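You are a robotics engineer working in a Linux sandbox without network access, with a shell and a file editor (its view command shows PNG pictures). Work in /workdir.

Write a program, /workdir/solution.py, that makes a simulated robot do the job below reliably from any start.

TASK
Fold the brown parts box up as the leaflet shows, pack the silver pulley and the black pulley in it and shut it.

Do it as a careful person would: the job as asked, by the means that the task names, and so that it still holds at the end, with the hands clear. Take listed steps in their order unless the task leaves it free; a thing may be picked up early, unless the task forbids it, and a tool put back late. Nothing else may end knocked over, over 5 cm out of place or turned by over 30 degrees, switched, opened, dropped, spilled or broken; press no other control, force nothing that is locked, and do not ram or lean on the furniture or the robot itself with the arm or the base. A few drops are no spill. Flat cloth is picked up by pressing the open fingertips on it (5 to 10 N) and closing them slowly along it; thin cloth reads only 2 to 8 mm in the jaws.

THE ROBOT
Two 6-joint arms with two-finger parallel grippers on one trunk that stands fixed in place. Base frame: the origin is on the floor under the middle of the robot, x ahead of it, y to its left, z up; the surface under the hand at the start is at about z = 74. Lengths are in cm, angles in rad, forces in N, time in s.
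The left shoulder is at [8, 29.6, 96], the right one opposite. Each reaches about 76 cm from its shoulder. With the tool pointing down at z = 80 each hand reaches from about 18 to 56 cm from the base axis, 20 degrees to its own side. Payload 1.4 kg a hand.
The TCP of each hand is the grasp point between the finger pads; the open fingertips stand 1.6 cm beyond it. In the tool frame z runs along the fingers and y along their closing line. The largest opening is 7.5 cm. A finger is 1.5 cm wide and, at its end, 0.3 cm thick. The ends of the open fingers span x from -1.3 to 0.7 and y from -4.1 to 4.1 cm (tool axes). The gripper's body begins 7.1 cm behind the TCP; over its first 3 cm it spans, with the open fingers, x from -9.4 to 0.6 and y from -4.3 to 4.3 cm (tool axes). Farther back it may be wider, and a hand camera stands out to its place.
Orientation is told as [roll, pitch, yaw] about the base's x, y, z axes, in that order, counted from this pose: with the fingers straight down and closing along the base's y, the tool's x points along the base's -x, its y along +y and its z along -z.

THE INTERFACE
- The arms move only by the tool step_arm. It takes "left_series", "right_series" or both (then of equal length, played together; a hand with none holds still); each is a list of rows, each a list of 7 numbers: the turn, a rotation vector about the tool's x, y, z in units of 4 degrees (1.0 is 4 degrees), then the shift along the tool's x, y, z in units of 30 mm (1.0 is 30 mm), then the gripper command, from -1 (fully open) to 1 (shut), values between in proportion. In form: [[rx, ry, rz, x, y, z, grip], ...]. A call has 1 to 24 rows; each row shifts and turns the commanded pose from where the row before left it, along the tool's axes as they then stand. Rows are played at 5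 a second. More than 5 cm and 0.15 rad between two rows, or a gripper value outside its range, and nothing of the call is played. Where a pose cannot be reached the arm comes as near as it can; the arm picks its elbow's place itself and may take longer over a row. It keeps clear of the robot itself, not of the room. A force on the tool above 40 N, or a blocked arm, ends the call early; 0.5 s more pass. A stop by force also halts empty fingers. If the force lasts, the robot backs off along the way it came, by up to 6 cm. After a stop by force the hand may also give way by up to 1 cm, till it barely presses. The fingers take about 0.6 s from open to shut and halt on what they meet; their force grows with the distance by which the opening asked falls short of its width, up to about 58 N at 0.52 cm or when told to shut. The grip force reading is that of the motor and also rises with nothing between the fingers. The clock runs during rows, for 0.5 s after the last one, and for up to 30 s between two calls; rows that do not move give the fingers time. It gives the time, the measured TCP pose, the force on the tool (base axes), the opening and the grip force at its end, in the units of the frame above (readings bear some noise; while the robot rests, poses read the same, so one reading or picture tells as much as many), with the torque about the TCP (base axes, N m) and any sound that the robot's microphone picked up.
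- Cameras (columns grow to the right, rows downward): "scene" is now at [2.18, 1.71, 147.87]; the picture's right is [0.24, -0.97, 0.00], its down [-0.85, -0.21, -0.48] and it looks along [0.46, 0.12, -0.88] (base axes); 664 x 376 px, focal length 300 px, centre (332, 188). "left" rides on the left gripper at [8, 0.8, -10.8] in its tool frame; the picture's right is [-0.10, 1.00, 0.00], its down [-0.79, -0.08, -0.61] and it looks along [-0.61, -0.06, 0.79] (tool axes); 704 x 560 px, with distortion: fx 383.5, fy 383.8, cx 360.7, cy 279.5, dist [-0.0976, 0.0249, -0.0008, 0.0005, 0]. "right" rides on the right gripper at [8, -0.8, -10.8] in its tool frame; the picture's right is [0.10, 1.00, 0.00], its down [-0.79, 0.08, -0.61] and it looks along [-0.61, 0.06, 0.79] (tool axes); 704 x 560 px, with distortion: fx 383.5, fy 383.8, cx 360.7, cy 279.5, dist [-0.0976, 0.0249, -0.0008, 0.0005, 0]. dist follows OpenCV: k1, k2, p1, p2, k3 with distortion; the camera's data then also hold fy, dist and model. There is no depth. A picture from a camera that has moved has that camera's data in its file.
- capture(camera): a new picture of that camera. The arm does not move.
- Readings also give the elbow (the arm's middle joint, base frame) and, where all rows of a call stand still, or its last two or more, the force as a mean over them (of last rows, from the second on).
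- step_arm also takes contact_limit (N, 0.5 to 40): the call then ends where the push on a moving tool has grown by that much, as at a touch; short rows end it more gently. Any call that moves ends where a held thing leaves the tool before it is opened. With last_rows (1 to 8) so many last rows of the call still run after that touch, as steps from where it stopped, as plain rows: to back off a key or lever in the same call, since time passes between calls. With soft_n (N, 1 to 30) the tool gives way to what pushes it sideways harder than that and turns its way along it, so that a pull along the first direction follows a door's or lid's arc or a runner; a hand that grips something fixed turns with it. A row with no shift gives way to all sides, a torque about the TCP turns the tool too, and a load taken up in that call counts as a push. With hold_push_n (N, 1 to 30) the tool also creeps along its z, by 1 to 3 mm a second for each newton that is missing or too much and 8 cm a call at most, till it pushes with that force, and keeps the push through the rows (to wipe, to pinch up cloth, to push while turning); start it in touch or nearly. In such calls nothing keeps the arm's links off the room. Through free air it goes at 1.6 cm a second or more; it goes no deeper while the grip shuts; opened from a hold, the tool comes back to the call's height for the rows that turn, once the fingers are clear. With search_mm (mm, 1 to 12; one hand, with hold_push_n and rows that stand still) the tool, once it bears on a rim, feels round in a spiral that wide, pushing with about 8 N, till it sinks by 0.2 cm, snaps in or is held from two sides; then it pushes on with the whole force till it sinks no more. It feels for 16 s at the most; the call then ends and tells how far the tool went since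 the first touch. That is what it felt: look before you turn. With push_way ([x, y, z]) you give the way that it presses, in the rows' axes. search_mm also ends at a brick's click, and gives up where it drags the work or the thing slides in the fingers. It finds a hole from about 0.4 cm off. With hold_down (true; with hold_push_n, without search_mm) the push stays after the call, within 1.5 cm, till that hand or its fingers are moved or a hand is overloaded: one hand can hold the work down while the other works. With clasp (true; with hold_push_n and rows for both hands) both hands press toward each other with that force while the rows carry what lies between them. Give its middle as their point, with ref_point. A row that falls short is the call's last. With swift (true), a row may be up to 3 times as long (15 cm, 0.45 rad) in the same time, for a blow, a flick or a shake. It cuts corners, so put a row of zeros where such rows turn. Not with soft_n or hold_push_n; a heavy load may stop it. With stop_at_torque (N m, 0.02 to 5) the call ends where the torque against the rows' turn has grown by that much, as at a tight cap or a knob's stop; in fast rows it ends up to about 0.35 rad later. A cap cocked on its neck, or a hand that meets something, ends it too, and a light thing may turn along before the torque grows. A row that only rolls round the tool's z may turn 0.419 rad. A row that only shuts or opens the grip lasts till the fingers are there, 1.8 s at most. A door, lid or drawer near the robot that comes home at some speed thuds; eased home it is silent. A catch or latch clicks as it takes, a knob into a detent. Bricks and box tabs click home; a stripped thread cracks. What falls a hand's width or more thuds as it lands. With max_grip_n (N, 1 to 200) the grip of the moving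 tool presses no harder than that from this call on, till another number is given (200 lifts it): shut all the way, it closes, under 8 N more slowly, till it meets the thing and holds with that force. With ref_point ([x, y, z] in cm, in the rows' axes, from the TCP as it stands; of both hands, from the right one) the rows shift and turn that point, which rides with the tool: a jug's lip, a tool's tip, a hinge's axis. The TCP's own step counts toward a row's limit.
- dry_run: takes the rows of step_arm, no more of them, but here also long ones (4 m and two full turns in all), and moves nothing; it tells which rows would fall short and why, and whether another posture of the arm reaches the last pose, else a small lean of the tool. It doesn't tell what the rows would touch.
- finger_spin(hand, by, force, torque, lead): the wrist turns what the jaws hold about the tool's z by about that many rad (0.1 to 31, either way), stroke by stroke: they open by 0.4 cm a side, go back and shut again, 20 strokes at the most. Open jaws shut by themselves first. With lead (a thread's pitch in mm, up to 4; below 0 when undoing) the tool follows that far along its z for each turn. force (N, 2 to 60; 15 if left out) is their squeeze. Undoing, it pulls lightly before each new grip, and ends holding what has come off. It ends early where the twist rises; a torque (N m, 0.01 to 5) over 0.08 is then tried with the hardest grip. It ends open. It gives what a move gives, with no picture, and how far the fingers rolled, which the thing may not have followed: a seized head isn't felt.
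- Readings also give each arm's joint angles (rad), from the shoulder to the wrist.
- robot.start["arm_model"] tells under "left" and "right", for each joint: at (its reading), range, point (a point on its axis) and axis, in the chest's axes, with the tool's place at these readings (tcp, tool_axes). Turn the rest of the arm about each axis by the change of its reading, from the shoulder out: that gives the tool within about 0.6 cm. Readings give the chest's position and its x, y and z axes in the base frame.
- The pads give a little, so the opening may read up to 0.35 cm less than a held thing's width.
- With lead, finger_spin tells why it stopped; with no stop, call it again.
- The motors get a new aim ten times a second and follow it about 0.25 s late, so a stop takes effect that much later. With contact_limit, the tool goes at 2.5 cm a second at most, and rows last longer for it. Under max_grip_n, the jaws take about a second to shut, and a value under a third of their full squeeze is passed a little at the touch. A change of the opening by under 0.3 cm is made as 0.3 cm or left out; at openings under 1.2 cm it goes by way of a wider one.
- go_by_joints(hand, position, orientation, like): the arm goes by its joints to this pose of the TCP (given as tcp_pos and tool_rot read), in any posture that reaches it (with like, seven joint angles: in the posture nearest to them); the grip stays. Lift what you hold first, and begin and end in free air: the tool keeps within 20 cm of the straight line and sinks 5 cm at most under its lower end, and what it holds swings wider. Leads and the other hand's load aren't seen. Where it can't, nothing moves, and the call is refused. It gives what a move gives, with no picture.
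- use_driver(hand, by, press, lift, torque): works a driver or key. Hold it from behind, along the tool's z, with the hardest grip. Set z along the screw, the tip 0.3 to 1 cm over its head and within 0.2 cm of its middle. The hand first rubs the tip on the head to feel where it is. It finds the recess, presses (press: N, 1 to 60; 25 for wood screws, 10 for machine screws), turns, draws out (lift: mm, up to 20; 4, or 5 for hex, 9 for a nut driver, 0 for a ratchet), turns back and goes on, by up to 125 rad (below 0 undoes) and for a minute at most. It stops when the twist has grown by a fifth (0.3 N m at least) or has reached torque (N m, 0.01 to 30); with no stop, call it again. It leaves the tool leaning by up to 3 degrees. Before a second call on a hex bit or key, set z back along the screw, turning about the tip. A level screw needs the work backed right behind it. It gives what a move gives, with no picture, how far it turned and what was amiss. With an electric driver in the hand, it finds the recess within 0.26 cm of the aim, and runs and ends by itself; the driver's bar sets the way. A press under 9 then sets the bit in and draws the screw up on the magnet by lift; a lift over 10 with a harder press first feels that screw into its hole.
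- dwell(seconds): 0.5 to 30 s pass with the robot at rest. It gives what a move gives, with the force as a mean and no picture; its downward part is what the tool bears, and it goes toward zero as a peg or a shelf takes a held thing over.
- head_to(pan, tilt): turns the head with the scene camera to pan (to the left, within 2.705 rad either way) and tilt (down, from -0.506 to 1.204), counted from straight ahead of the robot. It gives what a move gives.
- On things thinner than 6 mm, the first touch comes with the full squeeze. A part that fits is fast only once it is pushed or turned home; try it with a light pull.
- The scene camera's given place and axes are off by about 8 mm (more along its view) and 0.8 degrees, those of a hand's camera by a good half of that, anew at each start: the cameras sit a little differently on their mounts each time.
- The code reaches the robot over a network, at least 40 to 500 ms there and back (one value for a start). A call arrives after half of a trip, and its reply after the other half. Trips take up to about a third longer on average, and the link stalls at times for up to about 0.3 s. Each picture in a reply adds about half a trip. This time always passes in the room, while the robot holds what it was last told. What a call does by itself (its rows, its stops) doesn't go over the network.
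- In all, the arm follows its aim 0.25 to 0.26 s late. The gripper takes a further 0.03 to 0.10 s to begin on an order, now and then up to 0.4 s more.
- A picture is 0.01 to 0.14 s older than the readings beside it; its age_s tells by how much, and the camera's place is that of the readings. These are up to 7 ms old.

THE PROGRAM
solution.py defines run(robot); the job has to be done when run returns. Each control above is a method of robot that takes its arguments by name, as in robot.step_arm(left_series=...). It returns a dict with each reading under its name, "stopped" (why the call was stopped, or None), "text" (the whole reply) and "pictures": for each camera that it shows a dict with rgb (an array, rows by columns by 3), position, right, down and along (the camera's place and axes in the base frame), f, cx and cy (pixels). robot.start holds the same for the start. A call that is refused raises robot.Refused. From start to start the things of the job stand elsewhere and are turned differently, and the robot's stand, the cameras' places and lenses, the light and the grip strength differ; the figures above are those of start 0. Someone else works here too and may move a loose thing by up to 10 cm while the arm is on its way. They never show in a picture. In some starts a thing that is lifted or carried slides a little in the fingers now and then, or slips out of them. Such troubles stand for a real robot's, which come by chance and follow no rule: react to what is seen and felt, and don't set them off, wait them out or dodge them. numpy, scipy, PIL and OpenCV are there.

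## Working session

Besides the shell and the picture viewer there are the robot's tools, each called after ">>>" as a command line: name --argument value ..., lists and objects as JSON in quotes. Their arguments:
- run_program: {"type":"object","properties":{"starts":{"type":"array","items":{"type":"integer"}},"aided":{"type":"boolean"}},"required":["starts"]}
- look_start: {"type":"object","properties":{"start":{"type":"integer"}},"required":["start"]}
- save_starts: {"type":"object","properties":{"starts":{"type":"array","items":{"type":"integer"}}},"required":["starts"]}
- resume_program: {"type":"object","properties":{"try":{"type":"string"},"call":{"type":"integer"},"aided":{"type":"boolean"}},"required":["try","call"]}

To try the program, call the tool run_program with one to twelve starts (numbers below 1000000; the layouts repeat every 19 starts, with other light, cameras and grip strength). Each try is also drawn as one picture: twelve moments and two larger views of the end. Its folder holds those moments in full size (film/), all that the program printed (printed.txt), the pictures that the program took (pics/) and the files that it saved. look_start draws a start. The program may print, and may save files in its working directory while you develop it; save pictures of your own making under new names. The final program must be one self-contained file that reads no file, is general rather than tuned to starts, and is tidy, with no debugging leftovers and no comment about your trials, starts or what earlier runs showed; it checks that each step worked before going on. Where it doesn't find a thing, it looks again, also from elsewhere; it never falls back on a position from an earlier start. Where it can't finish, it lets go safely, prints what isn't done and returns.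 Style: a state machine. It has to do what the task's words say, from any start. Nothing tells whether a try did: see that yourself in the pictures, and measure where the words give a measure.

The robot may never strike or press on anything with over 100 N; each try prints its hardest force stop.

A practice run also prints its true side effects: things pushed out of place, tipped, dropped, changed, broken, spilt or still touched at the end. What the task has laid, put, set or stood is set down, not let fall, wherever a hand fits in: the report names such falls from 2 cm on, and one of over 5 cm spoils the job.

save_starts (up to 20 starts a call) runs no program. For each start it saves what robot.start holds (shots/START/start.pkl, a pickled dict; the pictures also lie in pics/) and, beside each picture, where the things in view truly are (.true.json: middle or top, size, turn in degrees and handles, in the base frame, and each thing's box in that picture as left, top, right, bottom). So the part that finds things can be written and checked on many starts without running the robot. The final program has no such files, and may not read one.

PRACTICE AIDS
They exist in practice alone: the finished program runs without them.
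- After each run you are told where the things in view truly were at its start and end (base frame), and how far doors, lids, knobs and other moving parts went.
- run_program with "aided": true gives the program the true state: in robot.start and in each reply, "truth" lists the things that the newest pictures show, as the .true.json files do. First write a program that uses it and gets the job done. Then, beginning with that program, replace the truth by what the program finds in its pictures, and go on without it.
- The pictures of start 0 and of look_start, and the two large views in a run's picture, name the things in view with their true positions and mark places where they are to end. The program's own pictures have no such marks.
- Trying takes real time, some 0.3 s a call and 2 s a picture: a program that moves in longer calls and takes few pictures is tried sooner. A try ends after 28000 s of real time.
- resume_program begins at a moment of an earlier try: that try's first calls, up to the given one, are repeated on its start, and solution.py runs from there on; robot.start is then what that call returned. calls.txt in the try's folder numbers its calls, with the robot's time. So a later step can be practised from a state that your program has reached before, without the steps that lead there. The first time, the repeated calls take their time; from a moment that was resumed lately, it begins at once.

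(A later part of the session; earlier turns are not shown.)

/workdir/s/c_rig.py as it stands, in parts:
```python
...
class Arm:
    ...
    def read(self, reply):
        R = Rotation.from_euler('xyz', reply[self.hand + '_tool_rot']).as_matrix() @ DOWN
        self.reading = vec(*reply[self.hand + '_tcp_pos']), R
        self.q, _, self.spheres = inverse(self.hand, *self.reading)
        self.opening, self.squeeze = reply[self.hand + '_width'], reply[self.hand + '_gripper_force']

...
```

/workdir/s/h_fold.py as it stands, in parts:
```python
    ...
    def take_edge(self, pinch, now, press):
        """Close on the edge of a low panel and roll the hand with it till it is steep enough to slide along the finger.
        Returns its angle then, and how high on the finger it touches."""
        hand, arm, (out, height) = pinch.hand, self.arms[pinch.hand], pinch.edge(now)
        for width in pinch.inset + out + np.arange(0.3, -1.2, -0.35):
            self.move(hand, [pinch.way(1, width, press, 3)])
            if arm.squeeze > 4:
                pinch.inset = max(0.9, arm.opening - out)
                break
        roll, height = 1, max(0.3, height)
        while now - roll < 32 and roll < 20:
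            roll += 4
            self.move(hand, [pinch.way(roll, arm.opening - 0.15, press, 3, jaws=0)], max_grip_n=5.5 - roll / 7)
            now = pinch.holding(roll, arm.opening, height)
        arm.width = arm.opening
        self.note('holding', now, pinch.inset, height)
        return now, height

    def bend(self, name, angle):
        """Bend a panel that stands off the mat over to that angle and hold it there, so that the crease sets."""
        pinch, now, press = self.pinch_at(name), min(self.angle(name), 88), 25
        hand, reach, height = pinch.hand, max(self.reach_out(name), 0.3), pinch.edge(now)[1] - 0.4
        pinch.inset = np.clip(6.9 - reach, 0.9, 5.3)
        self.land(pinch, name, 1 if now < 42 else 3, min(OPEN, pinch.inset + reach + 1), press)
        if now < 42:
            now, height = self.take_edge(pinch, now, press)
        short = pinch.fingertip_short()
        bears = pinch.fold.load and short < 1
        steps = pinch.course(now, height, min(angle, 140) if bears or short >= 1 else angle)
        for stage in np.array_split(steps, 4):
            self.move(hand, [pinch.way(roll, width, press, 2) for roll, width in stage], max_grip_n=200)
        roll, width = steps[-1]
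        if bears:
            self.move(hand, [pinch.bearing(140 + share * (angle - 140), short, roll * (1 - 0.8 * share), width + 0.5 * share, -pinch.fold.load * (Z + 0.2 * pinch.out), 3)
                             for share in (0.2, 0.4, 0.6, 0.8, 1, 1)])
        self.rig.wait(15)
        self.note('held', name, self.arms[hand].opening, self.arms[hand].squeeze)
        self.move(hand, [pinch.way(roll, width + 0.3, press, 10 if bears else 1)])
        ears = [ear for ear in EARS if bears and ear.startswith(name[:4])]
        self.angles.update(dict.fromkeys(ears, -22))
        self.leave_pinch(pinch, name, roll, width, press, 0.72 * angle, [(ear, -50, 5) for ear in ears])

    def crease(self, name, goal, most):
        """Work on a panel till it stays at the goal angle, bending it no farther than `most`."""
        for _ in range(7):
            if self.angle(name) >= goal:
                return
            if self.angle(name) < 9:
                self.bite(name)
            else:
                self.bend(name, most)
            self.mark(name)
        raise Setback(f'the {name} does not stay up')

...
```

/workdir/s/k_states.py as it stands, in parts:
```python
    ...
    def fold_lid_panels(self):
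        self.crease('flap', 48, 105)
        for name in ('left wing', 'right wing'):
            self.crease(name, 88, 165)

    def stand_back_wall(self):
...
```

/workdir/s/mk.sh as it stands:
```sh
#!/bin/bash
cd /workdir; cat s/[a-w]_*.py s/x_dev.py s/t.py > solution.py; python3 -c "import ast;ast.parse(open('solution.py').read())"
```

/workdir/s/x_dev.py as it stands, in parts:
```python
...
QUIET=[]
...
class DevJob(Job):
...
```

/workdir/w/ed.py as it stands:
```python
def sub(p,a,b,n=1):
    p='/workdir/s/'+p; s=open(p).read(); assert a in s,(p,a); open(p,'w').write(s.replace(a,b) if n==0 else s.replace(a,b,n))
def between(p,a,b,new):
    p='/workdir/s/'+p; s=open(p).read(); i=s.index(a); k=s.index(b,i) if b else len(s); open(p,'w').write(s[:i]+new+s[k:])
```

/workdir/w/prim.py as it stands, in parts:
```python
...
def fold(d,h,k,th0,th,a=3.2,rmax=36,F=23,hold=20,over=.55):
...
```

```bash
cd /workdir; cat > w/e.py <<'EOF'
exec(open('/workdir/w/ed.py').read())
sub('h_fold.py', "while now - roll < 32 and roll < 20:", "while now - roll < 32 and roll < 13:")
sub('h_fold.py', """        if now < 42:
            now, height = self.take_edge(pinch, now, press)
""", """        if now < 42:
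            angle = min(angle, 88 if now < 33 else 130)
            now, height = self.take_edge(pinch, now, press)
""")
sub('h_fold.py', "for _ in range(7):\n            if self.angle(name) >= goal", "for _ in range(10):\n            if self.angle(name) >= goal")
sub('h_fold.py', "bears = pinch.fold.load and short < 1", "bears = pinch.fold.load and short < 1 and angle > 140")
sub('k_states.py', "            self.crease(name, 88, 165)\n", "            self.crease(name, 84, 165)\n            self.bend(name, 165)\n")
EOF
python3 w/e.py; cat > s/t.py <<'EOF'
def run(robot):
    j=DevJob(robot,'155_start7',714)
    QUIET[:]=['LS','RS','LFE','RFE','LBE','RBE','WT','IW','FW']
    j.run('fold the flap and wings')
EOF
sh s/mk.sh; cat s/j_lid.py s/f_base.py
```

```text
    # ---- the lid

    def lid_at(self, swing):
        """The lid's frame when it has swung that far from the mat; the back wall stands up first."""
        back = np.clip(swing - self.angles['lid'], 0, 90)
        return Shape({**self.angles, 'back wall': back, 'lid': swing - back}).frame('lid')

    def floor_holds(self):
        """Ways to hold the box down by the front of its floor."""
        rims, spots = Shape(self.angles).rims(), ((-5, -4), (0, -4), (5, -4), (0, -3))
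        return [(hand, [Way(vec(*spot, CARD + tip_drop(R, 0)) + off, R, 0.0) for off in (-8 * R[:, 2], NONE, -2 * Z)], 0.001 * lean)
                for hand in SIGN for R, lean in upright_tools((0, 14, 27)) for spot in spots], rims

    def raise_back(self):
        """Take the lid by a wing and swing it up, so that the back wall stands."""
        def way(grip, swing, width=0.0, back=0.0, rows=1, pull=0.0):
            _, side, y, lean = grip
            wing, lid = Shape(self.angles).frame(side + ' wing'), self.lid_at(swing)
            R = lid.R @ about(Y, lean * SIGN[side]) @ lid.R.T @ about(X, np.interp(swing, (0, 45, 75), (-10, -10, 12))) @ tool(-90)
            point = wing.out(vec(-SIGN[side] * (8.68 + 1.2), y, 0)) - Z * CARD / 2
            return Way(lid.out(point) - R[:, 2] * back, R, width, lid.R[:, 1] * pull, rows)
        grips, (holds, rims) = list(product(SIGN, SIGN, (18.5, 20, 21.5), (8,))), self.floor_holds()
        options = [(g[0], [way(g, 0, 4, 7)] + [way(g, swing) for swing in (0, 50, 75)] + [way(g, 42, 4, 8)], 0.01 * (g[2] - 18.5)) for g in grips]
        i, j = self.choose(lambda: self.best_pair(options, holds, (), rims), 'the lid', 0.07)
        grip, hand, (holder, (_, hold, _), _) = grips[i], grips[i][0], holds[j]
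        self.note('raise', grip, holder, hold.tip, hold.R[:, 2])
        self.rig.park(hand)
        self.hold_down(holder, hold, 16)
        self.hover(hand, way(grip, 0, 4, 7))
        self.steer(hand, [way(grip, 0, 4, rows=4)], tries=2)
        self.move(hand, [way(grip, 0, rows=7)], max_grip_n=10)
        for stage in np.array_split(np.linspace(0, 75, 16), 4):
            self.steer(hand, [way(grip, swing, pull=2) for swing in stage], axes=(0.5, 0.5, 0.5))
            self.note('held')
        self.rig.wait(15)
        self.note('held')
        self.move(hand, [way(grip, swing) for swing in np.linspace(75, 42, 7)])
        self.move(hand, [way(grip, 42, 4, rows=5), way(grip, 42, 4, 8)], max_grip_n=200)
        self.let_go(holder)
        self.sense(None, [('back wall', 0, 95), ('lid', -10, 60)])

    def close_lid(self):
        """One hand pushes the lid over from behind and then backs the box. The other takes the lid over, bends the flap
        in with its front finger and leads it down behind the front wall, where its spring keeps the lid shut."""
        now, handover, lean = self.angles['back wall'] + self.angles['lid'], 153, 16

        def pushing(pusher, swing, off=0.0):
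            _, yaw, slant, x = pusher
            R, lid = about(X, -np.interp(swing, (80, 125), (slant, 40))) @ tool(yaw), self.lid_at(swing)
            reach = (np.r_[finger_corners(R, 0), finger_corners(R, 3)] @ lid.R[:, 2]).max()
            return Way(lid.out(vec(x, np.interp(swing, (25, 100, handover), (24, 25, 19)), -CARD / 2 - reach - off)), R, 0.0)

        def backing(pusher, x, off=NONE, push=0.0, rows=1):
            R = about(X, -25) @ tool(pusher[1])
            return Way(vec(x, 8.16 + CARD / 2 - finger_corners(R, 0)[:, 1].min(), 2.4) + off, R, 0.0, -Y * push, rows)

        def guiding(guide, swing, ahead=0.0, off=0.0, roll=lean, pull=0.0, press=0.0, rows=1):
            _, yaw, pitch, x = guide
            lid, Q = self.lid_at(swing), about(X, 180 + roll)
            rear = vec(x, 27.5 - OPEN / cosd(lean) + ahead, -CARD / 2 - off - tip_drop(tool(yaw, pitch), 0))
            return Way(lid.out(rear - Q @ Y * OPEN / 2), lid.R @ Q @ tool(yaw, pitch), OPEN, lid.R @ vec(0, -pull, press), rows)
        pushers = list(product(SIGN, range(-120, 121, 30), (45, 55), (-5, -2, 2, 5)))
        guides = list(product(SIGN, (0, 180), (-20, -10, 0, 10), (-3, 0, 3)))
        options = [(p[0], [pushing(p, handover), backing(p, 0)], 0.003 * (55 - p[2]) + 0.0003 * abs(p[1])) for p in pushers]
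        whole = [(p[0], [pushing(p, now, 2)] + [pushing(p, swing) for swing in (75, 110)], 0) for p in pushers]
        second = [(g[0], [guiding(g, handover, 3, 5), guiding(g, handover, 3), guiding(g, 172), guiding(g, 180, roll=-4)], 0.002 * abs(g[2])) for g in guides]

        def plan():
            room = self.rate(whole)[0]
            return self.best_pair([(hand, ways, penalty + 0.22 - min(0.22, self.worth(r, 0))) for (hand, ways, penalty), r in zip(options, room)], second)
        i, j = self.choose(plan, 'the lid', 0.05)
        pusher, guide = pushers[i], guides[j]
        hand, other = pusher[0], guide[0]
        self.note('close', pusher, guide)
        self.rig.park(other)
        start = pushing(pusher, now, 2)
        behind = start.tip + Y * (4 * cosd(now) + 2)
        self.approach(hand, start._replace(tip=behind + Z * 6), 22)
        self.steer(hand, [start._replace(tip=behind), start])
        for stage in np.array_split(np.linspace(now, handover, 28), 7):
            self.steer(hand, [pushing(pusher, swing) for swing in stage], axes=(0.5, 0.5, 0.5))
            self.note('held')
        self.angles.update({'back wall': 90, 'lid': handover - 90})
        self.approach(other, guiding(guide, handover, 3, 5), 18)
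        self.mark('hover')
        self.steer(other, [guiding(guide, handover + 2, 3, rows=5)], tries=2)
        self.move(hand, [pushing(pusher, handover, 2), backing(pusher, guide[3], vec(0, 2, 5))])
        self.steer(hand, [backing(pusher, guide[3], Y * 1.2, rows=4), backing(pusher, guide[3], Y * 0.3, rows=3)])
        self.mark('backed')
        for ahead, pull in ((2, 0), (1.3, 2), (0.6, 4), (0, 6), (0, 7)):
            self.rig.move({hand: [backing(pusher, guide[3], push=pull, rows=3)], other: [guiding(guide, handover + 4, ahead, pull=pull, rows=3)]}, self.box)
            self.note('held')
        for swing in np.linspace(handover + 6, 172, 6):
            self.steer(other, [guiding(guide, swing, pull=7, rows=2)], axes=Z)
            self.note('held')
        self.mark('tucked')
        self.rig.move({hand: [backing(pusher, guide[3], push=1, rows=4)], other: [guiding(guide, 173, 1.0, roll=14, rows=4)]}, self.box)
        self.note('held')
        for swing, ahead, roll, press in ((173, 1.8, 9, 0), (174, 2, 2, 0), (177, 2, -4, 2), (180, 2, -6, 6), (180, 2, -6, 14)):
            self.steer(other, [guiding(guide, swing, ahead, roll=roll, press=press, rows=4)], axes=Y)
            self.note('held')
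        self.move(hand, [backing(pusher, guide[3], Y * 1.5, rows=3), backing(pusher, guide[3], vec(0, 4, 9))])
        self.rig.wait(15)
        self.mark('pressed')
        self.let_go(other)
        for _ in range(3):
            self.rig.wait(10)
            self.truth()
            self.note('held')

class Job:
    def __init__(self, robot):
        self.rig = Rig(robot)
        self.arms = self.rig.arms
        self.box, self.angles = None, dict.fromkeys(NAMES[1:], 0.0)
        self.scene, self.home, self.load = None, None, None

    def angle(self, name):
        return self.angles[name] + (self.angles['wall top'] if name == 'inner wall' else 0)

    # ---- looking

    def view(self, camera):
        picture = self.rig.call('capture', camera=camera)['pictures'][camera]
        if camera in SIGN:
            return View(picture, self.arms[camera].camera(), self.box)
        axes = Rotation.from_matrix(np.array([picture['right'], picture['down'], picture['along']]).T).as_matrix()
        return View(picture, self.scene or Frame(axes, vec(*picture['position'])), self.box)

    def sense(self, hand=None, changed=()):
        """Update the box from the scene camera and a hand's camera; changed: (crease, least angle, greatest angle)."""
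        self.box = self.box.flat()
        views = [self.view(camera) for camera in ([hand] if hand else []) + ['scene']]
        unsure = [name for name, _, _ in changed]
        found = self.locate(views[-1], [self.box, search_box(views[-1], self.angles, 13, 36)], unsure).flat()
        if hand:
            self.locate(views[0], [self.box] + [found] * (apart(found, self.box) > 0.6), unsure)
        angles = self.angles
        for name, low, high in changed:
            angles = scan_angle(views, angles, name, low, high)
        doubt = {name: 4 if abs(angle) > 2 or name in unsure else 0.5 for name, angle in angles.items()}
        self.angles = fit_box(views, angles, doubt, (6, 3, 2))
        self.box = views[0].box if hand and apart(views[0].box, found) < 1.8 else views[-1].box.flat()
        return views

    def locate(self, view, guesses, unsure):
        """Fit the box in a view from each of some guesses, and keep the best fit; the first guess is preferred."""
        fits = []
        for i, view.box in enumerate(guesses):
            fit_box([view], self.angles, FIXED, (24, 12, 6, 3), unsure)
            fits.append((view.fit(self.angles, unsure) - 0.03 * i, view.box))
        view.box = max(fits, key=lambda fit: fit[0])[1]
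        return view.box

    # ---- planning

    def rate(self, options, avoid=()):
        """options: (hand, ways, penalty); avoid: points to keep clear of. Returns the room that each leaves and the spheres of its arm."""
        tips, axes, widths = (np.array([[way[k] for way in ways] for _, ways, _ in options], float) for k in range(3))
        room, spheres = np.zeros(len(options)), np.zeros((*widths.shape, len(RADII), 3))
        for hand in SIGN:
            mine = np.array([option[0] == hand for option in options])
            if mine.any():
                margins, spheres[mine] = self.rig.room(hand, self.box.out(tips[mine]), self.box.R @ axes[mine])
                room[mine] = margins.min(1)
        for i in np.nonzero((room > 0) & (len(avoid) > 0))[0]:
            room[i] = min(room[i], 0.08 + gap_to_hand(avoid, tips[i], axes[i], widths[i])[tips[i, :, 2] > 0].min() / 5)
        return room, spheres

    @staticmethod
    def worth(room, penalty): return np.where(room > LEAST_ROOM, np.minimum(room, 0.22) - 2 * np.maximum(0, COMFORT - room) - penalty, -np.inf)

    def best(self, options, avoid=()):
        worth = self.worth(self.rate(options, avoid)[0], [option[2] for option in options])
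        return worth.max(), int(np.argmax(worth))

    def best_pair(self, first, second, avoid=(), second_avoid=()):
        """The best two options, one for each hand, that keep clear of each other."""
        (room, spheres), (room2, spheres2) = self.rate(first, avoid), self.rate(second, second_avoid)
        hands2, penalty2 = np.array([option[0] for option in second]), np.array([option[2] for option in second])
        best = (-np.inf, None)
        for i in np.argsort(-self.worth(room, [option[2] for option in first]))[:150]:
            least, penalty = np.minimum(room[i], room2), first[i][2] + penalty2
            rivals = np.nonzero((hands2 != first[i][0]) & (self.worth(least, penalty) > best[0] + 0.003))[0]
            if len(rivals):
                worth = self.worth(np.minimum(least[rivals], rooms_between(spheres[i], spheres2[rivals])), penalty[rivals])
                best = max(best, (worth.max(), (i, rivals[np.argmax(worth)])), key=lambda b: b[0])
        return best

    def choose(self, plan, what, good=0.1):
        """The choice that a plan makes. Where it would be cramped, the box is first slid to a place that suits it."""
        for _ in range(3):
            (worth, choice), here = plan(), self.box
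            if worth >= good:
                break

            def merit(place):
                self.box = Frame.on_table(*place)
                moved = np.linalg.norm(self.box.p[:2] - here.p[:2]) + abs(place[2] - here.yaw) / 4
                return plan()[0] - 0.002 * moved if self.fits(self.box) else -np.inf
            place, best = max(((p, merit(p)) for p in (vec(*here.p[:2], here.yaw), self.home)), key=lambda b: b[1])
            for step, factors in ((2 * X, (-3, -2, -1, 1, 2, 3)), (3 * Y, (-2, -1, 1, 2)), (8 * Z, (-1, 1))):
                if best < good + 0.03:
                    place, best = max([(place, best)] + [(place + k * step, merit(place + k * step)) for k in factors], key=lambda b: b[1])
            self.box = here
            self.note('relocate', what, float(worth), place, float(best))
            if not best > worth + 0.04:
                break
            self.slide_to(Frame.on_table(*place))
        else:
            worth, choice = plan()
        if worth == -np.inf:
            raise Setback(f'the hands do not reach {what}')
        self.note('worth', what, float(worth))
        return choice

    def fits(self, box):
        """Whether the box would lie on the mat there, clear of the other things."""
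        points = box.out(Shape(self.angles).points()[::6] * [1, 1, 0])
        return self.rig.bench.on_mat(points).min() > -0.5 and self.rig.bench.gap(points).min() > 1.2

    def pick(self, options, what, avoid=(), good=0.1): return self.choose(lambda: self.best(options, avoid), what, good)

    @staticmethod
    def holds(spots):
        """Options for holding the box down with open fingers on one of the spots."""
        return [(hand, [Way(vec(*spot, CARD + tip_drop(R, OPEN)) + off, R, OPEN) for off in (-8 * R[:, 2], NONE, -3 * Z, -4 * R[:, 2])], 0.001 * abs(pitch))
                for yaw in range(0, 360, 30) for pitch in (-28, -14, 0, 12, 24) for R in [tool(yaw, pitch)] for spot in spots for hand in SIGN]

    def pick_with_holder(self, options, spots, what, avoid=(), good=0.05):
        """The best option together with a pose in which the other hand holds the box down."""
        holds, rims = self.holds(spots), Shape(self.angles).rims()
        i, j = self.choose(lambda: self.best_pair(options, holds, avoid, rims), what, good)
        return i, (holds[j][0], holds[j][1][1])

    # ---- basic moves

    def move(self, hand, ways, **options): self.rig.move({hand: ways}, self.box, **options)

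    def steer(self, hand, ways, axes=(1, 1, 1), tries=1, most=1.6, **options):
        """Move, and trim the next moves by what the fingertips have missed along these axes of the box."""
        arm = self.arms[hand]
        for _ in range(tries):
            self.move(hand, ways, **options)
            miss = (arm.goal[0] - arm.actual()[0]) @ self.box.R * axes
            trim = arm.trim + self.box.R @ miss * 0.8
            arm.trim, ways = trim / max(1, np.linalg.norm(trim) / most), [ways[-1]._replace(rows=2)]
            if np.linalg.norm(miss) < 0.15:
                break

    def approach(self, hand, way, height=10):
        self.box = self.box.flat()
        self.rig.travel(hand, way.tip, way.R, way.width, self.box, height)

    def touch_off(self, hand, way, level=0.0):
        """Feel for the surface under a way, and correct the height of the box by it."""
        tip = vec(*way.tip[:2], level + tip_drop(way.R, way.width))
        self.steer(hand, [way._replace(tip=tip + Z * 1.2, rows=5)], max_grip_n=200)
        self.move(hand, [way._replace(tip=tip, push=-Z * 6, rows=rows) for rows in (5, 2)])
        self.box = Frame(self.box.R, self.box.p + Z * np.clip(self.box.into(self.arms[hand].actual()[0])[2] - tip[2], -1, 1))
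        self.note('touch', self.box.into(self.arms[hand].actual()[0])[2] - tip[2], self.box.p[2] - TABLE)
        self.move(hand, [way._replace(tip=tip + Z * 0.5, rows=3)])

    def hold_down(self, hand, way, press):
        tip, R = way.tip, way.R
        self.approach(hand, Way(tip - R[:, 2] * 8, R, way.width))
        self.steer(hand, [Way(tip - R[:, 2] * 5, R)])
        self.move(hand, [Way(tip - R[:, 2], R), Way(tip, R, rows=3), Way(tip, R, push=-Z * press, rows=3)], max_grip_n=200)

    def let_go(self, hand):
        tip, R = self.arms[hand].goal
        self.rig.move({hand: [Way(tip, R, rows=3), Way(tip - R[:, 2], R, rows=2), Way(tip - R[:, 2] * 8, R)]})

    def slide_to(self, goal):
        for _ in range(5):
            if apart(self.box, goal) < 1.3:
                break
            self.drag(goal)

    def drag(self, goal):
        """Slide the box over the mat with fingertips pressed on it: with one hand, or with both to turn it."""
        press, rims, self.box = 11, Shape(self.angles).rims(), self.box.flat()
        lid = ((0, 20), (4, 17), (-4, 17)) if self.angles['back wall'] < 5 else ()
        for share, both in ((1, True), (0.6, True), (1, False), (0.35, True), (0.7, False), (0.45, False), (0.25, False)):
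            spin, shift = share * (goal.yaw - self.box.yaw), share * self.box.into(goal.p) * [1, 1, 0]
            if both and (abs(spin) < 3 or not lid):
                continue
            spin = spin if both else np.clip(spin, *np.linalg.norm(shift) * vec(-2, 2))

            def options(spots):
                return [(hand, [Way(t * shift + about(Z, t * spin) @ vec(*spot, CARD + tip_drop(R, OPEN) + dz), about(Z, t * spin) @ R, OPEN)
                                for t, dz in ((0, 0), (0, 7), (0.5, -1), (1.1, -1), (1, 7))], 0.001 * abs(pitch))
                        for yaw in range(0, 360, 30) for pitch in (-25, -12, 0, 15) for R in [tool(yaw, pitch)] for spot in spots for hand in SIGN]

            def clear(options): return [option for option, room in zip(options, self.rate([(h, keys[:2], 0) for h, keys, _ in options], rims)[0]) if room > 0.1]
            lists = [clear(options(spots)) for spots in ([((0, 0), (0, -3), (3, -2), (-3, -2)), lid] if both else [((0, 0), (0, 3), (3, 0), (-3, 0)) + lid])]
            worth, choice = -np.inf, None
            if all(lists):
                worth, choice = self.best_pair(*lists) if both else self.best(*lists)
            if worth > 0.06:
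                break
        if worth == -np.inf:
            raise Setback('the hands do not reach the box')
        plans = {options[i][0]: options[i][1] for options, i in zip(lists, np.atleast_1d(choice))}
        self.note('drag', share, both, float(worth), {h: k[0].tip for h, k in plans.items()})
        self.rig.rest()
        for hand, keys in plans.items():
            self.hold_down(hand, keys[0], press)
        ends = {hand: keys[-1].tip - Z * 7 for hand, keys in plans.items()}
        pulls = {hand: (ends[hand] - keys[0].tip) / max(2, np.linalg.norm(ends[hand] - keys[0].tip)) * 0.45 * press - Z * press for hand, keys in plans.items()}
        steps = np.linspace(0, 1, 3 + int(max(np.linalg.norm(ends[hand] - keys[0].tip) for hand, keys in plans.items()) + abs(spin) / 4))
        self.rig.move({hand: [Way(t * shift + about(Z, t * spin) @ keys[0].tip, about(Z, t * spin) @ keys[0].R, push=pulls[hand], rows=1 if t else 4) for t in steps]
                       for hand, keys in plans.items()}, self.box)
        self.rig.move({hand: [Way(ends[hand], keys[-1].R, push=-Z * press / 2, rows=3)] for hand, keys in plans.items()}, self.box)
        for hand in plans:
            self.let_go(hand)
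            self.rig.park(hand)
        self.box = Frame(self.box.R @ about(Z, 0.85 * spin), self.box.out(0.9 * shift))
        self.sense()
```

>>> resume_program --try "155_start7" --call 714 --aided true

```text
start 7: the program ran to its end; ended at 2200 s after 169 calls; force stops 0; side effects: pk idler is still touched; picture: runs/156_start7/film.png
truly, at the start (base frame, cm): brown parts box middle [42.1, 16.7, 74.1], turned 5.0 degrees; silver pulley middle [63.1, -7.9, 75.3], turned -171.0 degrees; brown parts box inside top [42.1, 16.8, 74.3], turned 5.0 degrees; black pulley middle [42.4, -9.2, 75.3], turned -85.0 degrees; brown parts box left back ear middle [30.3, 25.7, 74.1], turned to 0.0 degrees (shut 90.0, open 0.0); brown parts box left side middle [31.1, 15.7, 74.1], turned to 0.0 degrees (shut 90.0, open 0.0); brown parts box back wall middle [41.3, 26.8, 74.1], turned to -0.0 degrees (shut 90.0, open 0.0); brown parts box left lid wing middle [30.3, 35.7, 74.1], turned to 0.0 degrees (shut 90.0, open 0.0); brown parts box lid middle [40.5, 36.3, 74.1], turned to 0.0 degrees (shut 90.0, open 0.0); brown parts box left front ear middle [32.0, 5.5, 74.1], turned to 0.0 degrees (shut 90.0, open 0.0); brown parts box front wall middle [43.0, 6.6, 74.1], turned to -0.0 degrees (shut 90.0, open 0.0); brown parts box right back ear middle [52.3, 27.6, 74.1], turned to 0.0 degrees (shut 90.0, open 0.0); brown parts box wall top middle [43.2, 4.3, 74.1], turned to 0.0 degrees (shut 90.0, open 0.0); brown parts box right side middle [53.2, 17.6, 74.1], turned to 0.0 degrees (shut 90.0, open 0.0); brown parts box inner wall middle [43.4, 2.1, 74.1], turned to 0.0 degrees (shut 90.0, open 0.0); brown parts box right lid wing middle [50.6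, 37.4, 74.1], turned to 0.0 degrees (shut 90.0, open 0.0)
truly, at the end (base frame, cm): brown parts box middle [43.1, 7.0, 74.1], turned 2.0 degrees; silver pulley middle [39.5, 8.1, 75.6], turned -139.0 degrees; brown parts box inside top [43.1, 7.2, 74.3], turned 2.0 degrees; black pulley middle [36.7, -18.2, 76.1], turned -83.0 degrees; brown parts box wall top middle [43.3, -0.8, 78.1], turned to 79.4 degrees (shut 90.0, open 0.0); brown parts box inner wall middle [43.3, -0.5, 76.3], turned to 99.4 degrees (shut 90.0, open 0.0); brown parts box right front ear middle [50.0, -0.6, 76.1], turned to 89.5 degrees (shut 90.0, open 0.0); brown parts box lid flap middle [42.4, 32.8, 83.8], turned to 56.3 degrees (shut 90.0, open 0.0); brown parts box left side middle [33.9, 6.8, 76.1], turned to 88.8 degrees (shut 90.0, open 0.0); brown parts box left lid wing middle [34.1, 25.0, 80.5], turned to 97.4 degrees (shut 90.0, open 0.0); brown parts box right side middle [52.2, 7.3, 76.1], turned to 89.9 degrees (shut 90.0, open 0.0); brown parts box lid middle [42.6, 25.6, 79.1], turned to -0.8 degrees (shut 90.0, open 0.0); brown parts box left back ear middle [35.9, 14.7, 76.1], turned to 88.1 degrees (shut 90.0, open 0.0); brown parts box right lid wing middle [51.1, 25.5, 80.5], turned to 97.9 degrees (shut 90.0, open 0.0); brown parts box back wall middle [42.8, 16.9, 75.0], turned to 25.7 degrees (shut 90.0, open 0.0); brown parts box right back ear middle [49.8, 15.1, 76.1], turned to 88.4 degrees (shut 90.0, open 0.0)
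truly, parts that move: brown parts box left back ear turns from 90 (shut) to 0 (open) degrees: 0 at the start, 0 to 88.2 on the way, 88.1 at the end; brown parts box left side turns from 90 (shut) to 0 (open) degrees: 0 at the start, 0 to 88.9 on the way, 88.8 at the end; brown parts box back wall turns from 90 (shut) to 0 (open) degrees: -0 at the start, -0.1 to 62.7 on the way, 25.7 at the end; brown parts box left lid wing turns from 90 (shut) to 0 (open) degrees: 0 at the start, 0 to 162.4 on the way, 97.4 at the end; brown parts box lid turns from 90 (shut) to 0 (open) degrees: 0 at the start, -11 to 1.3 on the way, -0.8 at the end; brown parts box left front ear turns from 90 (shut) to 0 (open) degrees: 0 at the start, 0 to 0 on the way, 0 at the end; brown parts box front wall turns from 90 (shut) to 0 (open) degrees: -0 at the start, -0 to -0 on the way, -0 at the end; brown parts box right back ear turns from 90 (shut) to 0 (open) degrees: 0 at the start, 0 to 88.5 on the way, 88.4 at the end
```

```bash
cd /workdir; W=150 w/lg 156 | cut -c1-150
```

```text
== /workdir/runs/156_start7
714 pinch left wing left [-8.68 18.3   0.3 ] 0.0 
  see 717 left [-0.27 -0.41 -0.42] 255/0.48 526/0.60 BAD RS 84 true 90
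724 holding 42.15 2.57 0.64 
729 held left wing 4.12 0.1 LW=30 RW=96 FL=56 B(43.1,8.0,74.2,3.0,0)
  see 733 left [-0.21 -0.34 -0.53] 315/0.30 587/0.58 LW=30 BAD RS 84 true 90
MARK 733 left wing t=1820 LW=30 RW=96 FL=56 B(43.1,8.0,74.2,3.0,0)
733 pinch left wing left [-8.68 19.55  0.3 ] 0.0 
  see 736 left [-0.09 -0.34 -0.39] 330/0.32 588/0.58 BAD RS 84 true 90
740 holding 42.46 3.85 1.27 
745 held left wing 4.95 5.6 LW=75 RW=96 FL=56 B(43.1,8.0,74.2,3.0,0)
  see 749 left [-0.12 -0.36 -0.57] 315/0.30 605/0.60 LW=43 BAD RS 83 true 90
MARK 749 left wing t=1862 LW=43 RW=96 FL=56 B(43.1,8.0,74.2,3.0,0)
749 pinch left wing left [-8.68 19.55  0.3 ] 0.0 
  see 752 left [-0.2  -0.52 -0.34] 328/0.33 581/0.60 BAD RW 92 true 96 BAD LS 92 true 89 BAD RS 83 true 90
758 held left wing 2.64 0.1 LW=155 RW=96 FL=56 B(43.0,8.0,74.2,3.0,0)
  see 762 left [-0.47 -0.42 -0.41] 283/0.42 510/0.57 LW=94 BAD RW 92 true 96 BAD RS 83 true 90 BAD WT 75 true 79 BAD IW 99 true 99
MARK 762 left wing t=1900 LW=93 RW=96 FL=56 B(43.0,8.0,74.2,3.0,0)
762 pinch left wing left [-8.68 18.3   0.3 ] 0.0 
  see 765 left [-0.35 -0.43 -0.07] 300/0.44 501/0.60 BAD RW 92 true 96 BAD RS 83 true 90 BAD WT 75 true 79 BAD IW 99 true 99
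771 held left wing 3.23 0.1 LW=162 RW=96 FL=56 B(43.0,8.1,74.2,3.0,0)
  see 775 left [-0.24 -0.22 -0.04] 336/0.35 535/0.56 LW=66 BAD LW 66 true 98 BAD RW 92 true 96 BAD RS 84 true 90 BAD WT 74 true 79 BAD IW 99 true 99
775 pinch right wing left [ 8.68 23.3   0.3 ] 0.0 
  see 779 left [-0.35 -0.78 -0.26] 411/0.40 612/0.53 BAD RW 90 true 96 BAD RBE 75 true 88 BAD WT 74 true 79 BAD IW 99 true 99
785 held right wing 3.23 0.1 LW=98 RW=163 FL=56 B(43.0,8.1,74.2,3.0,0)
  see 789 left [-0.22 -0.71 -0.24] 408/0.42 624/0.53 RW=90 BAD RW 90 true 98 BAD FL 52 true 56 BAD WT 74 true 79 BAD IW 100 true 99
MARK 789 > raise the back wall t=1982 LW=98 RW=98 FL=56 B(43.0,8.1,74.2,3.0,0)
789 raise ('left', 'right', 18.5, 8) right [-5.   -4.    0.57] [ 0.32  0.32 -0.89] 
  see 797 left [-0.18 -1.03 -0.14] 429/0.46 500/0.38 BAD RFE 83 true 90 BAD FL 52 true 56 BAD WT 73 true 79 BAD IW 99 true 99
801 held BW=5 LID=-6 LW=98 RW=97 FL=56 B(42.9,8.2,74.4,5.0,2)
802 held BW=5 LID=-11 LW=98 RW=97 FL=56 B(43.1,7.9,75.8,3.0,12)
803 held BW=12 LID=-7 LW=98 RW=97 FL=56 B(43.4,7.3,76.5,1.0,17)
804 held BW=29 LID=-3 LW=98 RW=95 FL=56 B(43.8,6.8,76.5,-2.0,16)
805 held BW=35 LID=-3 LW=98 RW=95 FL=56 B(43.6,6.7,76.2,-2.0,14)
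  see 809 None [-0.04 -0.92  0.  ] 488/0.45 BW=8 LID=1 BAD RFE 83 true 90 BAD FL 52 true 56 BAD WT 73 true 79 BAD IW 99 true 99
809 raise ('left', 'right', 18.5, 8) right [-5.   -4.    0.57] [ 0.32  0.32 -0.89] 
  see 816 left [-0.14 -0.99 -0.17] 438/0.47 505/0.36 BAD RFE 84 true 90 BAD FL 52 true 56 BAD WT 73 true 79 BAD IW 99 true 99
820 held BW=20 LID=-7 LW=97 RW=98 FL=56 B(42.9,7.6,74.2,3.0,0)
821 held BW=32 LID=-3 LW=97 RW=97 FL=56 B(42.9,7.6,74.6,3.0,3)
822 held BW=43 LW=97 RW=97 FL=56 B(43.2,7.2,75.2,1.0,7)
823 held BW=62 LW=97 RW=95 FL=56 B(43.6,6.7,75.2,-2.0,6)
824 held BW=63 LW=97 RW=94 FL=56 B(43.5,6.5,75.1,-2.0,6)
  see 828 None [-0.04 -1.04  0.  ] 518/0.47 BW=24 LID=2 BAD RW 92 true 98 BAD RFE 84 true 90 BAD FL 48 true 56 BAD WT 73 true 79 BAD IW 99 true 99
MARK 828 > pack the pulleys t=2091 BW=26 LW=97 RW=98 FL=56 B(43.1,7.0,74.1,2.0,0)
831 pulleys [array([ 48.5, -25.5]), array([ 36. , -25.5])] 
831 grasp right [ 48.5 -25.5] [-0.  1.  0.] 0.22 
839 gripped 5.35 40.7 
839 put 0.21 [-3.7  1.5  0.9] 
851 pulleys [array([40.,  7.]), array([ 36. , -25.5])] 
851 grasp right [ 36.  -25.5] [-0.  1.  0.] 0.22 
pack the pulleys: the pulley has moved
MARK 856 setback t=2148 BW=26 LW=97 RW=98 FL=56 B(43.1,7.0,74.1,2.0,0)
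  see 859 None [-0.11 -1.01  0.  ] 679/0.68 BAD FL 51 true 56 BAD RW 91 true 98
860 pulleys [array([40.,  7.]), array([ 38., -18.])] 
860 grasp right [ 38. -18.] [-0.26  0.97  0.  ] 0.22 
868 gripped 4.92 40.8 
868 put -inf [3.7 1.5 0.9] 
pack the pulleys: the hand does not reach a place for the pulley
MARK 868 setback t=2171 BW=26 LW=97 RW=98 FL=56 B(43.1,7.0,74.1,2.0,0)
  see 874 None [-0.15 -1.08  0.  ] 681/0.69 BAD FL 48 true 56 BAD RW 93 true 98
875 pulleys [array([40.,  7.]), array([ 37., -19.])] 
875 grasp right [ 37. -19.] [-0.26  0.97  0.  ] 0.22 
883 gripped 4.92 40.1 
883 put -inf [3.7 1.5 0.9] 
pack the pulleys: the hand does not reach a place for the pulley
MARK 883 setback t=2200 BW=26 LW=97 RW=98 FL=56 B(43.1,7.0,74.1,2.0,0)
```

```bash
cd /workdir; cat s/g_ready.py; cat w/off.py | cut -c1-200
```

```text
    # ---- getting ready

    def survey(self):
        """Find the blank and what stands round it with the scene camera."""
        self.rig.rest()
        for pan, tilt in ((0.1, 1.02), (0.45, 0.95), (-0.3, 0.95)):
            self.rig.call('head_to', pan=pan, tilt=tilt)
            self.scene, self.box = None, Frame.on_table(42, 15, 0)
            view = self.view('scene')
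            view.box = search_box(view, self.angles, 22, 60)
            fit_box([view], self.angles, FIXED, (24, 12, 6, 3))
            if view.fit(self.angles) > 0.45:
                self.box, self.rig.bench = view.box.flat(), Bench(view)
                return self.spot_pulleys(view)
        raise Setback('the blank is not in sight')

    def viewpoints(self, hand, height, count=8):
        """Poses in which a hand's camera sees much of the blank, with the joints as different as may be."""
        arm, random = self.arms[hand], np.random.default_rng(0)
        tips = random.uniform((27, -15, TABLE + height), (56, 40, TABLE + height + 5), (2500, 3))
        axes = np.array([tool(*angles) for angles in random.uniform((-120, -30, -28), (120, 20, 28), (len(tips), 3))])
        seen = arm.mount.into(np.einsum('nji,nkj->nki', axes, self.box.out(RIM[RIM_CREASE == 0][::4]) - tips[:, None]) + TIP)
        u, v = np.moveaxis(np.abs(seen[..., :2] / np.maximum(seen[..., 2:], 0.1) + [0, 0.3]), -1, 0)
        merit = np.sum((u < 0.8) * (v < 0.36) * np.minimum(1, 25 / np.linalg.norm(seen, axis=-1)), 1) * (self.rig.room(hand, tips, axes)[0] > 0.2)
        good = np.argsort(-merit)[:max(20, np.sum(merit > 0.55 * merit.max()))]
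        joints, chosen = arm.posture(tips[good], axes[good])[0] * [2, 2, 2, 1, 1, 0.7], [0]
        while len(chosen) < count:
            chosen.append(np.argmax(cdist(joints, joints[chosen]).min(1)))
        return [(tips[i], axes[i]) for i in good[chosen]]

    def calibrate(self, hand, height):
        """Learn from a hand's pictures of the blank where its camera and fingertips truly are."""
        arm, sightings = self.arms[hand], []
        first = not arm.offset.any()
        for tip, R in self.viewpoints(hand, height):
            self.rig.travel(hand, tip, R, OPEN)
            view = self.view(hand)
            arm.find_fingertips(view)
            view.play = vec(0.08, 0.08, 0.1, 3, 3, 2)
            if first:
                view.box = search_box(view, self.angles, 6, 9)
            fit_box([view], self.angles, FIXED, (40, 24, 24, 12, 6, 3, 2))
            self.note('sighting', hand, view.fit(self.angles), self.box.into(view.box.p), np.degrees(rotvec(view.box.R @ self.box.R.T)))
            if view.fit(self.angles) > 0.45:
                sightings.append((arm.q, view.camera_for(self.box)))
                if first:
                    arm.calibrate(sightings)
        self.rig.park(hand)
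        before = self.box
        self.sense()
        if apart(self.box, before) > 0.7 or len(sightings) < 4:
            arm.forget(first)
            raise Setback(f'the {hand} hand has not seen the blank well')
        self.box = before
        self.note('calibrated', hand, arm.calibrate(sightings), np.degrees(arm.offset), arm.shift, len(arm.apexes), np.std(arm.apexes, 0))

    def calibrate_scene(self):
        view = self.view('scene')
        view.play = vec(0.015, 0.015, 0.06, 1.5, 1.5, 1)
        fit_box([view], self.angles, FIXED, (24, 12, 6, 3, 2))
        self.scene = view.camera_for(self.box)

    def choose_home(self):
        """The place on the mat where the blank suits both hands best."""
        places = [vec(x, 8, yaw) for x in np.arange(32, 46, 0.5) for yaw in range(-12, 13, 3)]
        self.home = min(places, key=lambda p: abs(p[0] - 40) + abs(p[2]) / 5 + 100 * (not self.fits(Frame.on_table(*p))))

    # ---- the pulleys

    def spot_pulleys(self, view=None):
        """Note where the loose pulleys lie, and return the places of those that are in the box."""
        if view is None:
            self.rig.rest()
        places = self.rig.bench.spot_pulleys(view or self.view('scene'), self.arms.values())
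        self.note('pulleys', places)
        if len(places) < 2:
            raise Setback('a pulley is not in sight')
        inside = [(np.abs(self.box.into(vec(*place, TABLE))[:2]) < (8, 7)).all() and self.angles['front wall'] > 80 for place in places]
        self.rig.bench.pulleys = [place for place, packed in zip(places, inside) if not packed]
        return [place for place, packed in zip(places, inside) if packed]

    def grasp_at(self, place, upright):
        """The best hand and tool axes for a pulley at a place, and their worth."""
        grasps = [(hand, tool(yaw, pitch)) for hand in SIGN for yaw in range(-180, 180, 15) for pitch in ((0, -10, 10) if upright else (0, -15, -28, -40, 15, 28))]
        options = [(hand, [Way(self.box.into(vec(*place, TABLE) + grip_offset(R) + Z * dz), self.box.R.T @ R, OPEN) for dz in (0, 8)],
                    0.15 * abs(R[2, 0]) + 0.15 * (hand == 'left')) for hand, R in grasps]
        bench, loose = self.rig.bench, self.rig.bench.pulleys
        bench.pulleys = [other for other in loose if other is not place]
        others = [vec(*other, TABLE) + ring(PULLEY_RADIUS, z) for other in bench.pulleys for z in (1, PULLEY_HEIGHT)]
        worth, i = self.best(options, np.concatenate([Shape(self.angles).rims(), *map(self.box.into, others)]))
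        bench.pulleys = loose
        return *grasps[i], worth

    def take(self, place, upright):
        """Pick up the pulley that lies near a place by its rim."""
        bench = self.rig.bench
        bench.pulleys = [other for other in bench.pulleys if other is not place]
        hand, R, worth = self.grasp_at(place, upright)
        self.note('grasp', hand, place, R[:, 0], float(worth))
        if worth == -np.inf:
            raise Setback('the hands do not reach a pulley')
        arm = self.arms[hand]
        self.rig.park(OTHER[hand])

        def way(lift, width=None, rows=1): return Way(self.box.into(vec(*place, TABLE) + grip_offset(R) + Z * lift), self.box.R.T @ R, width, rows=rows)
        self.approach(hand, way(8, OPEN))
        for reach, lift in ((3, 3.2), (1.5, 0)):
            place = ring_place(self.view(hand), place, reach)
            self.note('ring', place)
            if place is None:
                raise Setback('the pulley has moved')
            self.steer(hand, [way(lift, rows=5)], tries=2, max_grip_n=200)
        self.move(hand, [way(0, 0.0, 6), way(0, 0.0, 3)], max_grip_n=45)
        self.load = hand
        self.move(hand, [way(1.5, rows=3)])
        self.note('gripped', arm.opening, arm.squeeze)
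        self.check_load()

    def check_load(self):
        if not 4.4 < self.arms[self.load].opening < 5.7:
            raise Setback('the pulley is not in the fingers')

    def put(self, spots):
        """Carry the pulley to the best of some spots, as low as what lies between allows, and set it down there."""
        hand, arm, rims = self.load, self.arms[self.load], Shape(self.angles).rims()
        (tip, R), wide = arm.goal, arm.opening + 1.4
        tops = np.r_[self.box.out(Shape(self.angles).points()), [vec(*place, TABLE + PULLEY_HEIGHT) for place in self.rig.bench.pulleys + [(0, 0)]]]
        options = []
        for spot, spin in product(spots, range(-120, 121, 15)):
            end, shares = spot + grip_offset(about(Z, spin) @ R), np.linspace(0, 1, 7)
            line = tip + np.outer(shares, end - tip)
            near = cdist(line[:, :2], tops[:, :2]) < 6 + np.linalg.norm(line[1] - line[0])
            line[:, 2] = np.clip(np.where(near, tops[:, 2], TABLE).max(1), TABLE, TABLE + 4.2) + 2 + grip_offset(R)[2]
            track = [*zip(line, shares), (end + Z * 8, 1), (end, 1)]
            options.append((hand, [Way(self.box.into(p), self.box.R.T @ about(Z, t * spin) @ R, wide) for p, t in track], 0.0002 * abs(spin)))
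        worth, i = self.best(options, rims)
        self.note('put', float(worth), options[i][1][-1].tip)
        if worth == -np.inf:
            raise Setback('the hand does not reach a place for the pulley')
        *track, above, down = [way._replace(width=None) for way in options[i][1]]
        for stage in (track[:1], track[1:3], track[3:5], track[5:]):
            self.steer(hand, [way._replace(rows=3) for way in stage], axes=Z)
            self.check_load()
        self.steer(hand, track[-1:], tries=2)
        self.set_down(hand, down, wide)

    def set_down(self, hand, way, wide):
        arm = self.arms[hand]
        self.steer(hand, [way._replace(tip=way.tip + Z * 0.8, rows=5)])
        self.move(hand, [way._replace(push=-Z * 6, rows=5), way._replace(push=-Z * 2, rows=3)])
        arm.width, self.load = arm.opening, None
        self.move(hand, [way._replace(width=wide, rows=4), way._replace(tip=way.tip + Z * 8, rows=6)], max_grip_n=200)

    def in_the_way(self, place): return place[1] > -23 or self.grasp_at(place, True)[2] < 0.15

    def clear_away(self):
        """Put the pulleys where they are out of the way and easy to pick up."""
        bench = self.rig.bench
        for _ in range(5):
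            self.spot_pulleys()
            pending = [place for place in bench.pulleys if self.in_the_way(place)]
            if not pending:
                return
            self.take(min(pending, key=lambda place: place[1]), False)
            spots = np.array([(x, y, TABLE) for x in range(30, 50, 3) for y in ((-26, -29) if self.load == 'right' else (-3, -6, -9))], float)
            self.put(spots[(bench.on_mat(spots) > 4) & (bench.gap(spots) > 7) & (cdist(spots, self.box.out(RIM)).min(1) > 5)])
        raise Setback('the pulleys are still in the way')

    def pack(self):
        for _ in range(5):
            packed = self.spot_pulleys()
            if len(packed) == 2:
                return
            self.take(self.rig.bench.pulleys[0], True)
            spots = self.box.out([(x, 1.5, CARD) for x in (-3.7, 3.7)])
            self.put(sorted(spots, key=lambda spot: -min([np.linalg.norm(spot[:2] - place) for place in packed], default=0))[:2 - len(packed)])
        raise Setback('the pulleys are not both in the box')

OFFLINE=1
import sys,glob,pickle,time
src=''.join(open(f).read() for f in sorted(glob.glob('/workdir/s/[a-x]_*.py')))
exec(src)
def loadv(f):
    d=unplain(pickle.load(open(f,'rb'))); p=d['pic']
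    cam=d['eye'] or Frame(np.array([p['right'],p['down'],p['along']]).T,p['position'])
    return View(p,cam,d['box']),d
def draw(v,angles,sc=1):
    im=cv2.resize(v.rgb,None,fx=sc,fy=sc,interpolation=cv2.INTER_CUBIC); sh=Shape(angles); e=v.edges(sh)
    if not len(e.panel): return im
    _,st,cl=v.answers(e,2 if v.close else 1)
    for p,s,c,b,g in zip(e.pixels,st.max(1),cl,e.bare,e.sign):
        col=(0,0,255) if not c else (255,0,0) if s<0.035 else (0,255,0) if b else (255,255,0) if g==1 else (0,255,255) if g<0 else (255,255,255)
        cv2.circle(im,tuple(np.round(((p+.5)*sc-.5)*16).astype(int).tolist()),int(14 if sc==1 else 20),col,-1,cv2.LINE_AA,4)
    return im
def mont(ims,cols,out='/workdir/w/a.png'):
    H=max(i.shape[0] for i in ims);W=max(i.shape[1] for i in ims); o=np.zeros((H*((len(ims)+cols-1)//cols),W*cols,3),'u1')
    for k,i in enumerate(ims): o[k//cols*H:k//cols*H+i.shape[0],k%cols*W:k%cols*W+i.shape[1]]=i
    cv2.imwrite(out,o[...,::-1])
def ang(A): return ' '.join(f'{SHORT[k]}={A[k]:.1f}' for k in A if abs(A[k])>1.5)
def loads(f):
    d=unplain(pickle.load(open(f,'rb'))); box=d['before'][0].flat()
    return [View(r['pic'],r['eye'],box) for r in d['raw']],d
class Fake:
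    class Refused(Exception): pass
    def __init__(s): s.start=pickle.load(open('/workdir/shots/6/start.pkl','rb'))
def job(run,k):
    j=DevJob(Fake(),run,k); return j
class Stop(Exception): pass
def dry(j,f,*a):
    """run a step up to its first call to the robot"""
    def stop(*a,**k): raise Stop()
    j.rig.call=stop; j.rig.park=stop; box=j.box; t=time.time()
    j.drag=lambda g: setattr(j,'box',g)
    try: getattr(j,f)(*a)
    except Stop: pass
    except Setback as e: print('SETBACK',e)
    print('  %.1fs'%(time.time()-t)); j.box=box
def table(j,f,*a,xs=(33,36,39,42,45,48),ys=(-2,2,6,10,14),yaw=0):
    print(f,a,'yaw',yaw)
    for y in ys:
        row=[]
        for x in xs:
            j.box=Frame.on_table(x,y,yaw)
            def ch(plan,what,good=0): row.append(plan()[0]); raise Stop
            j.choose=ch
            try: getattr(j,f)(*a)
            except Stop: pass
        print(y,np.array(row).round(2))
```

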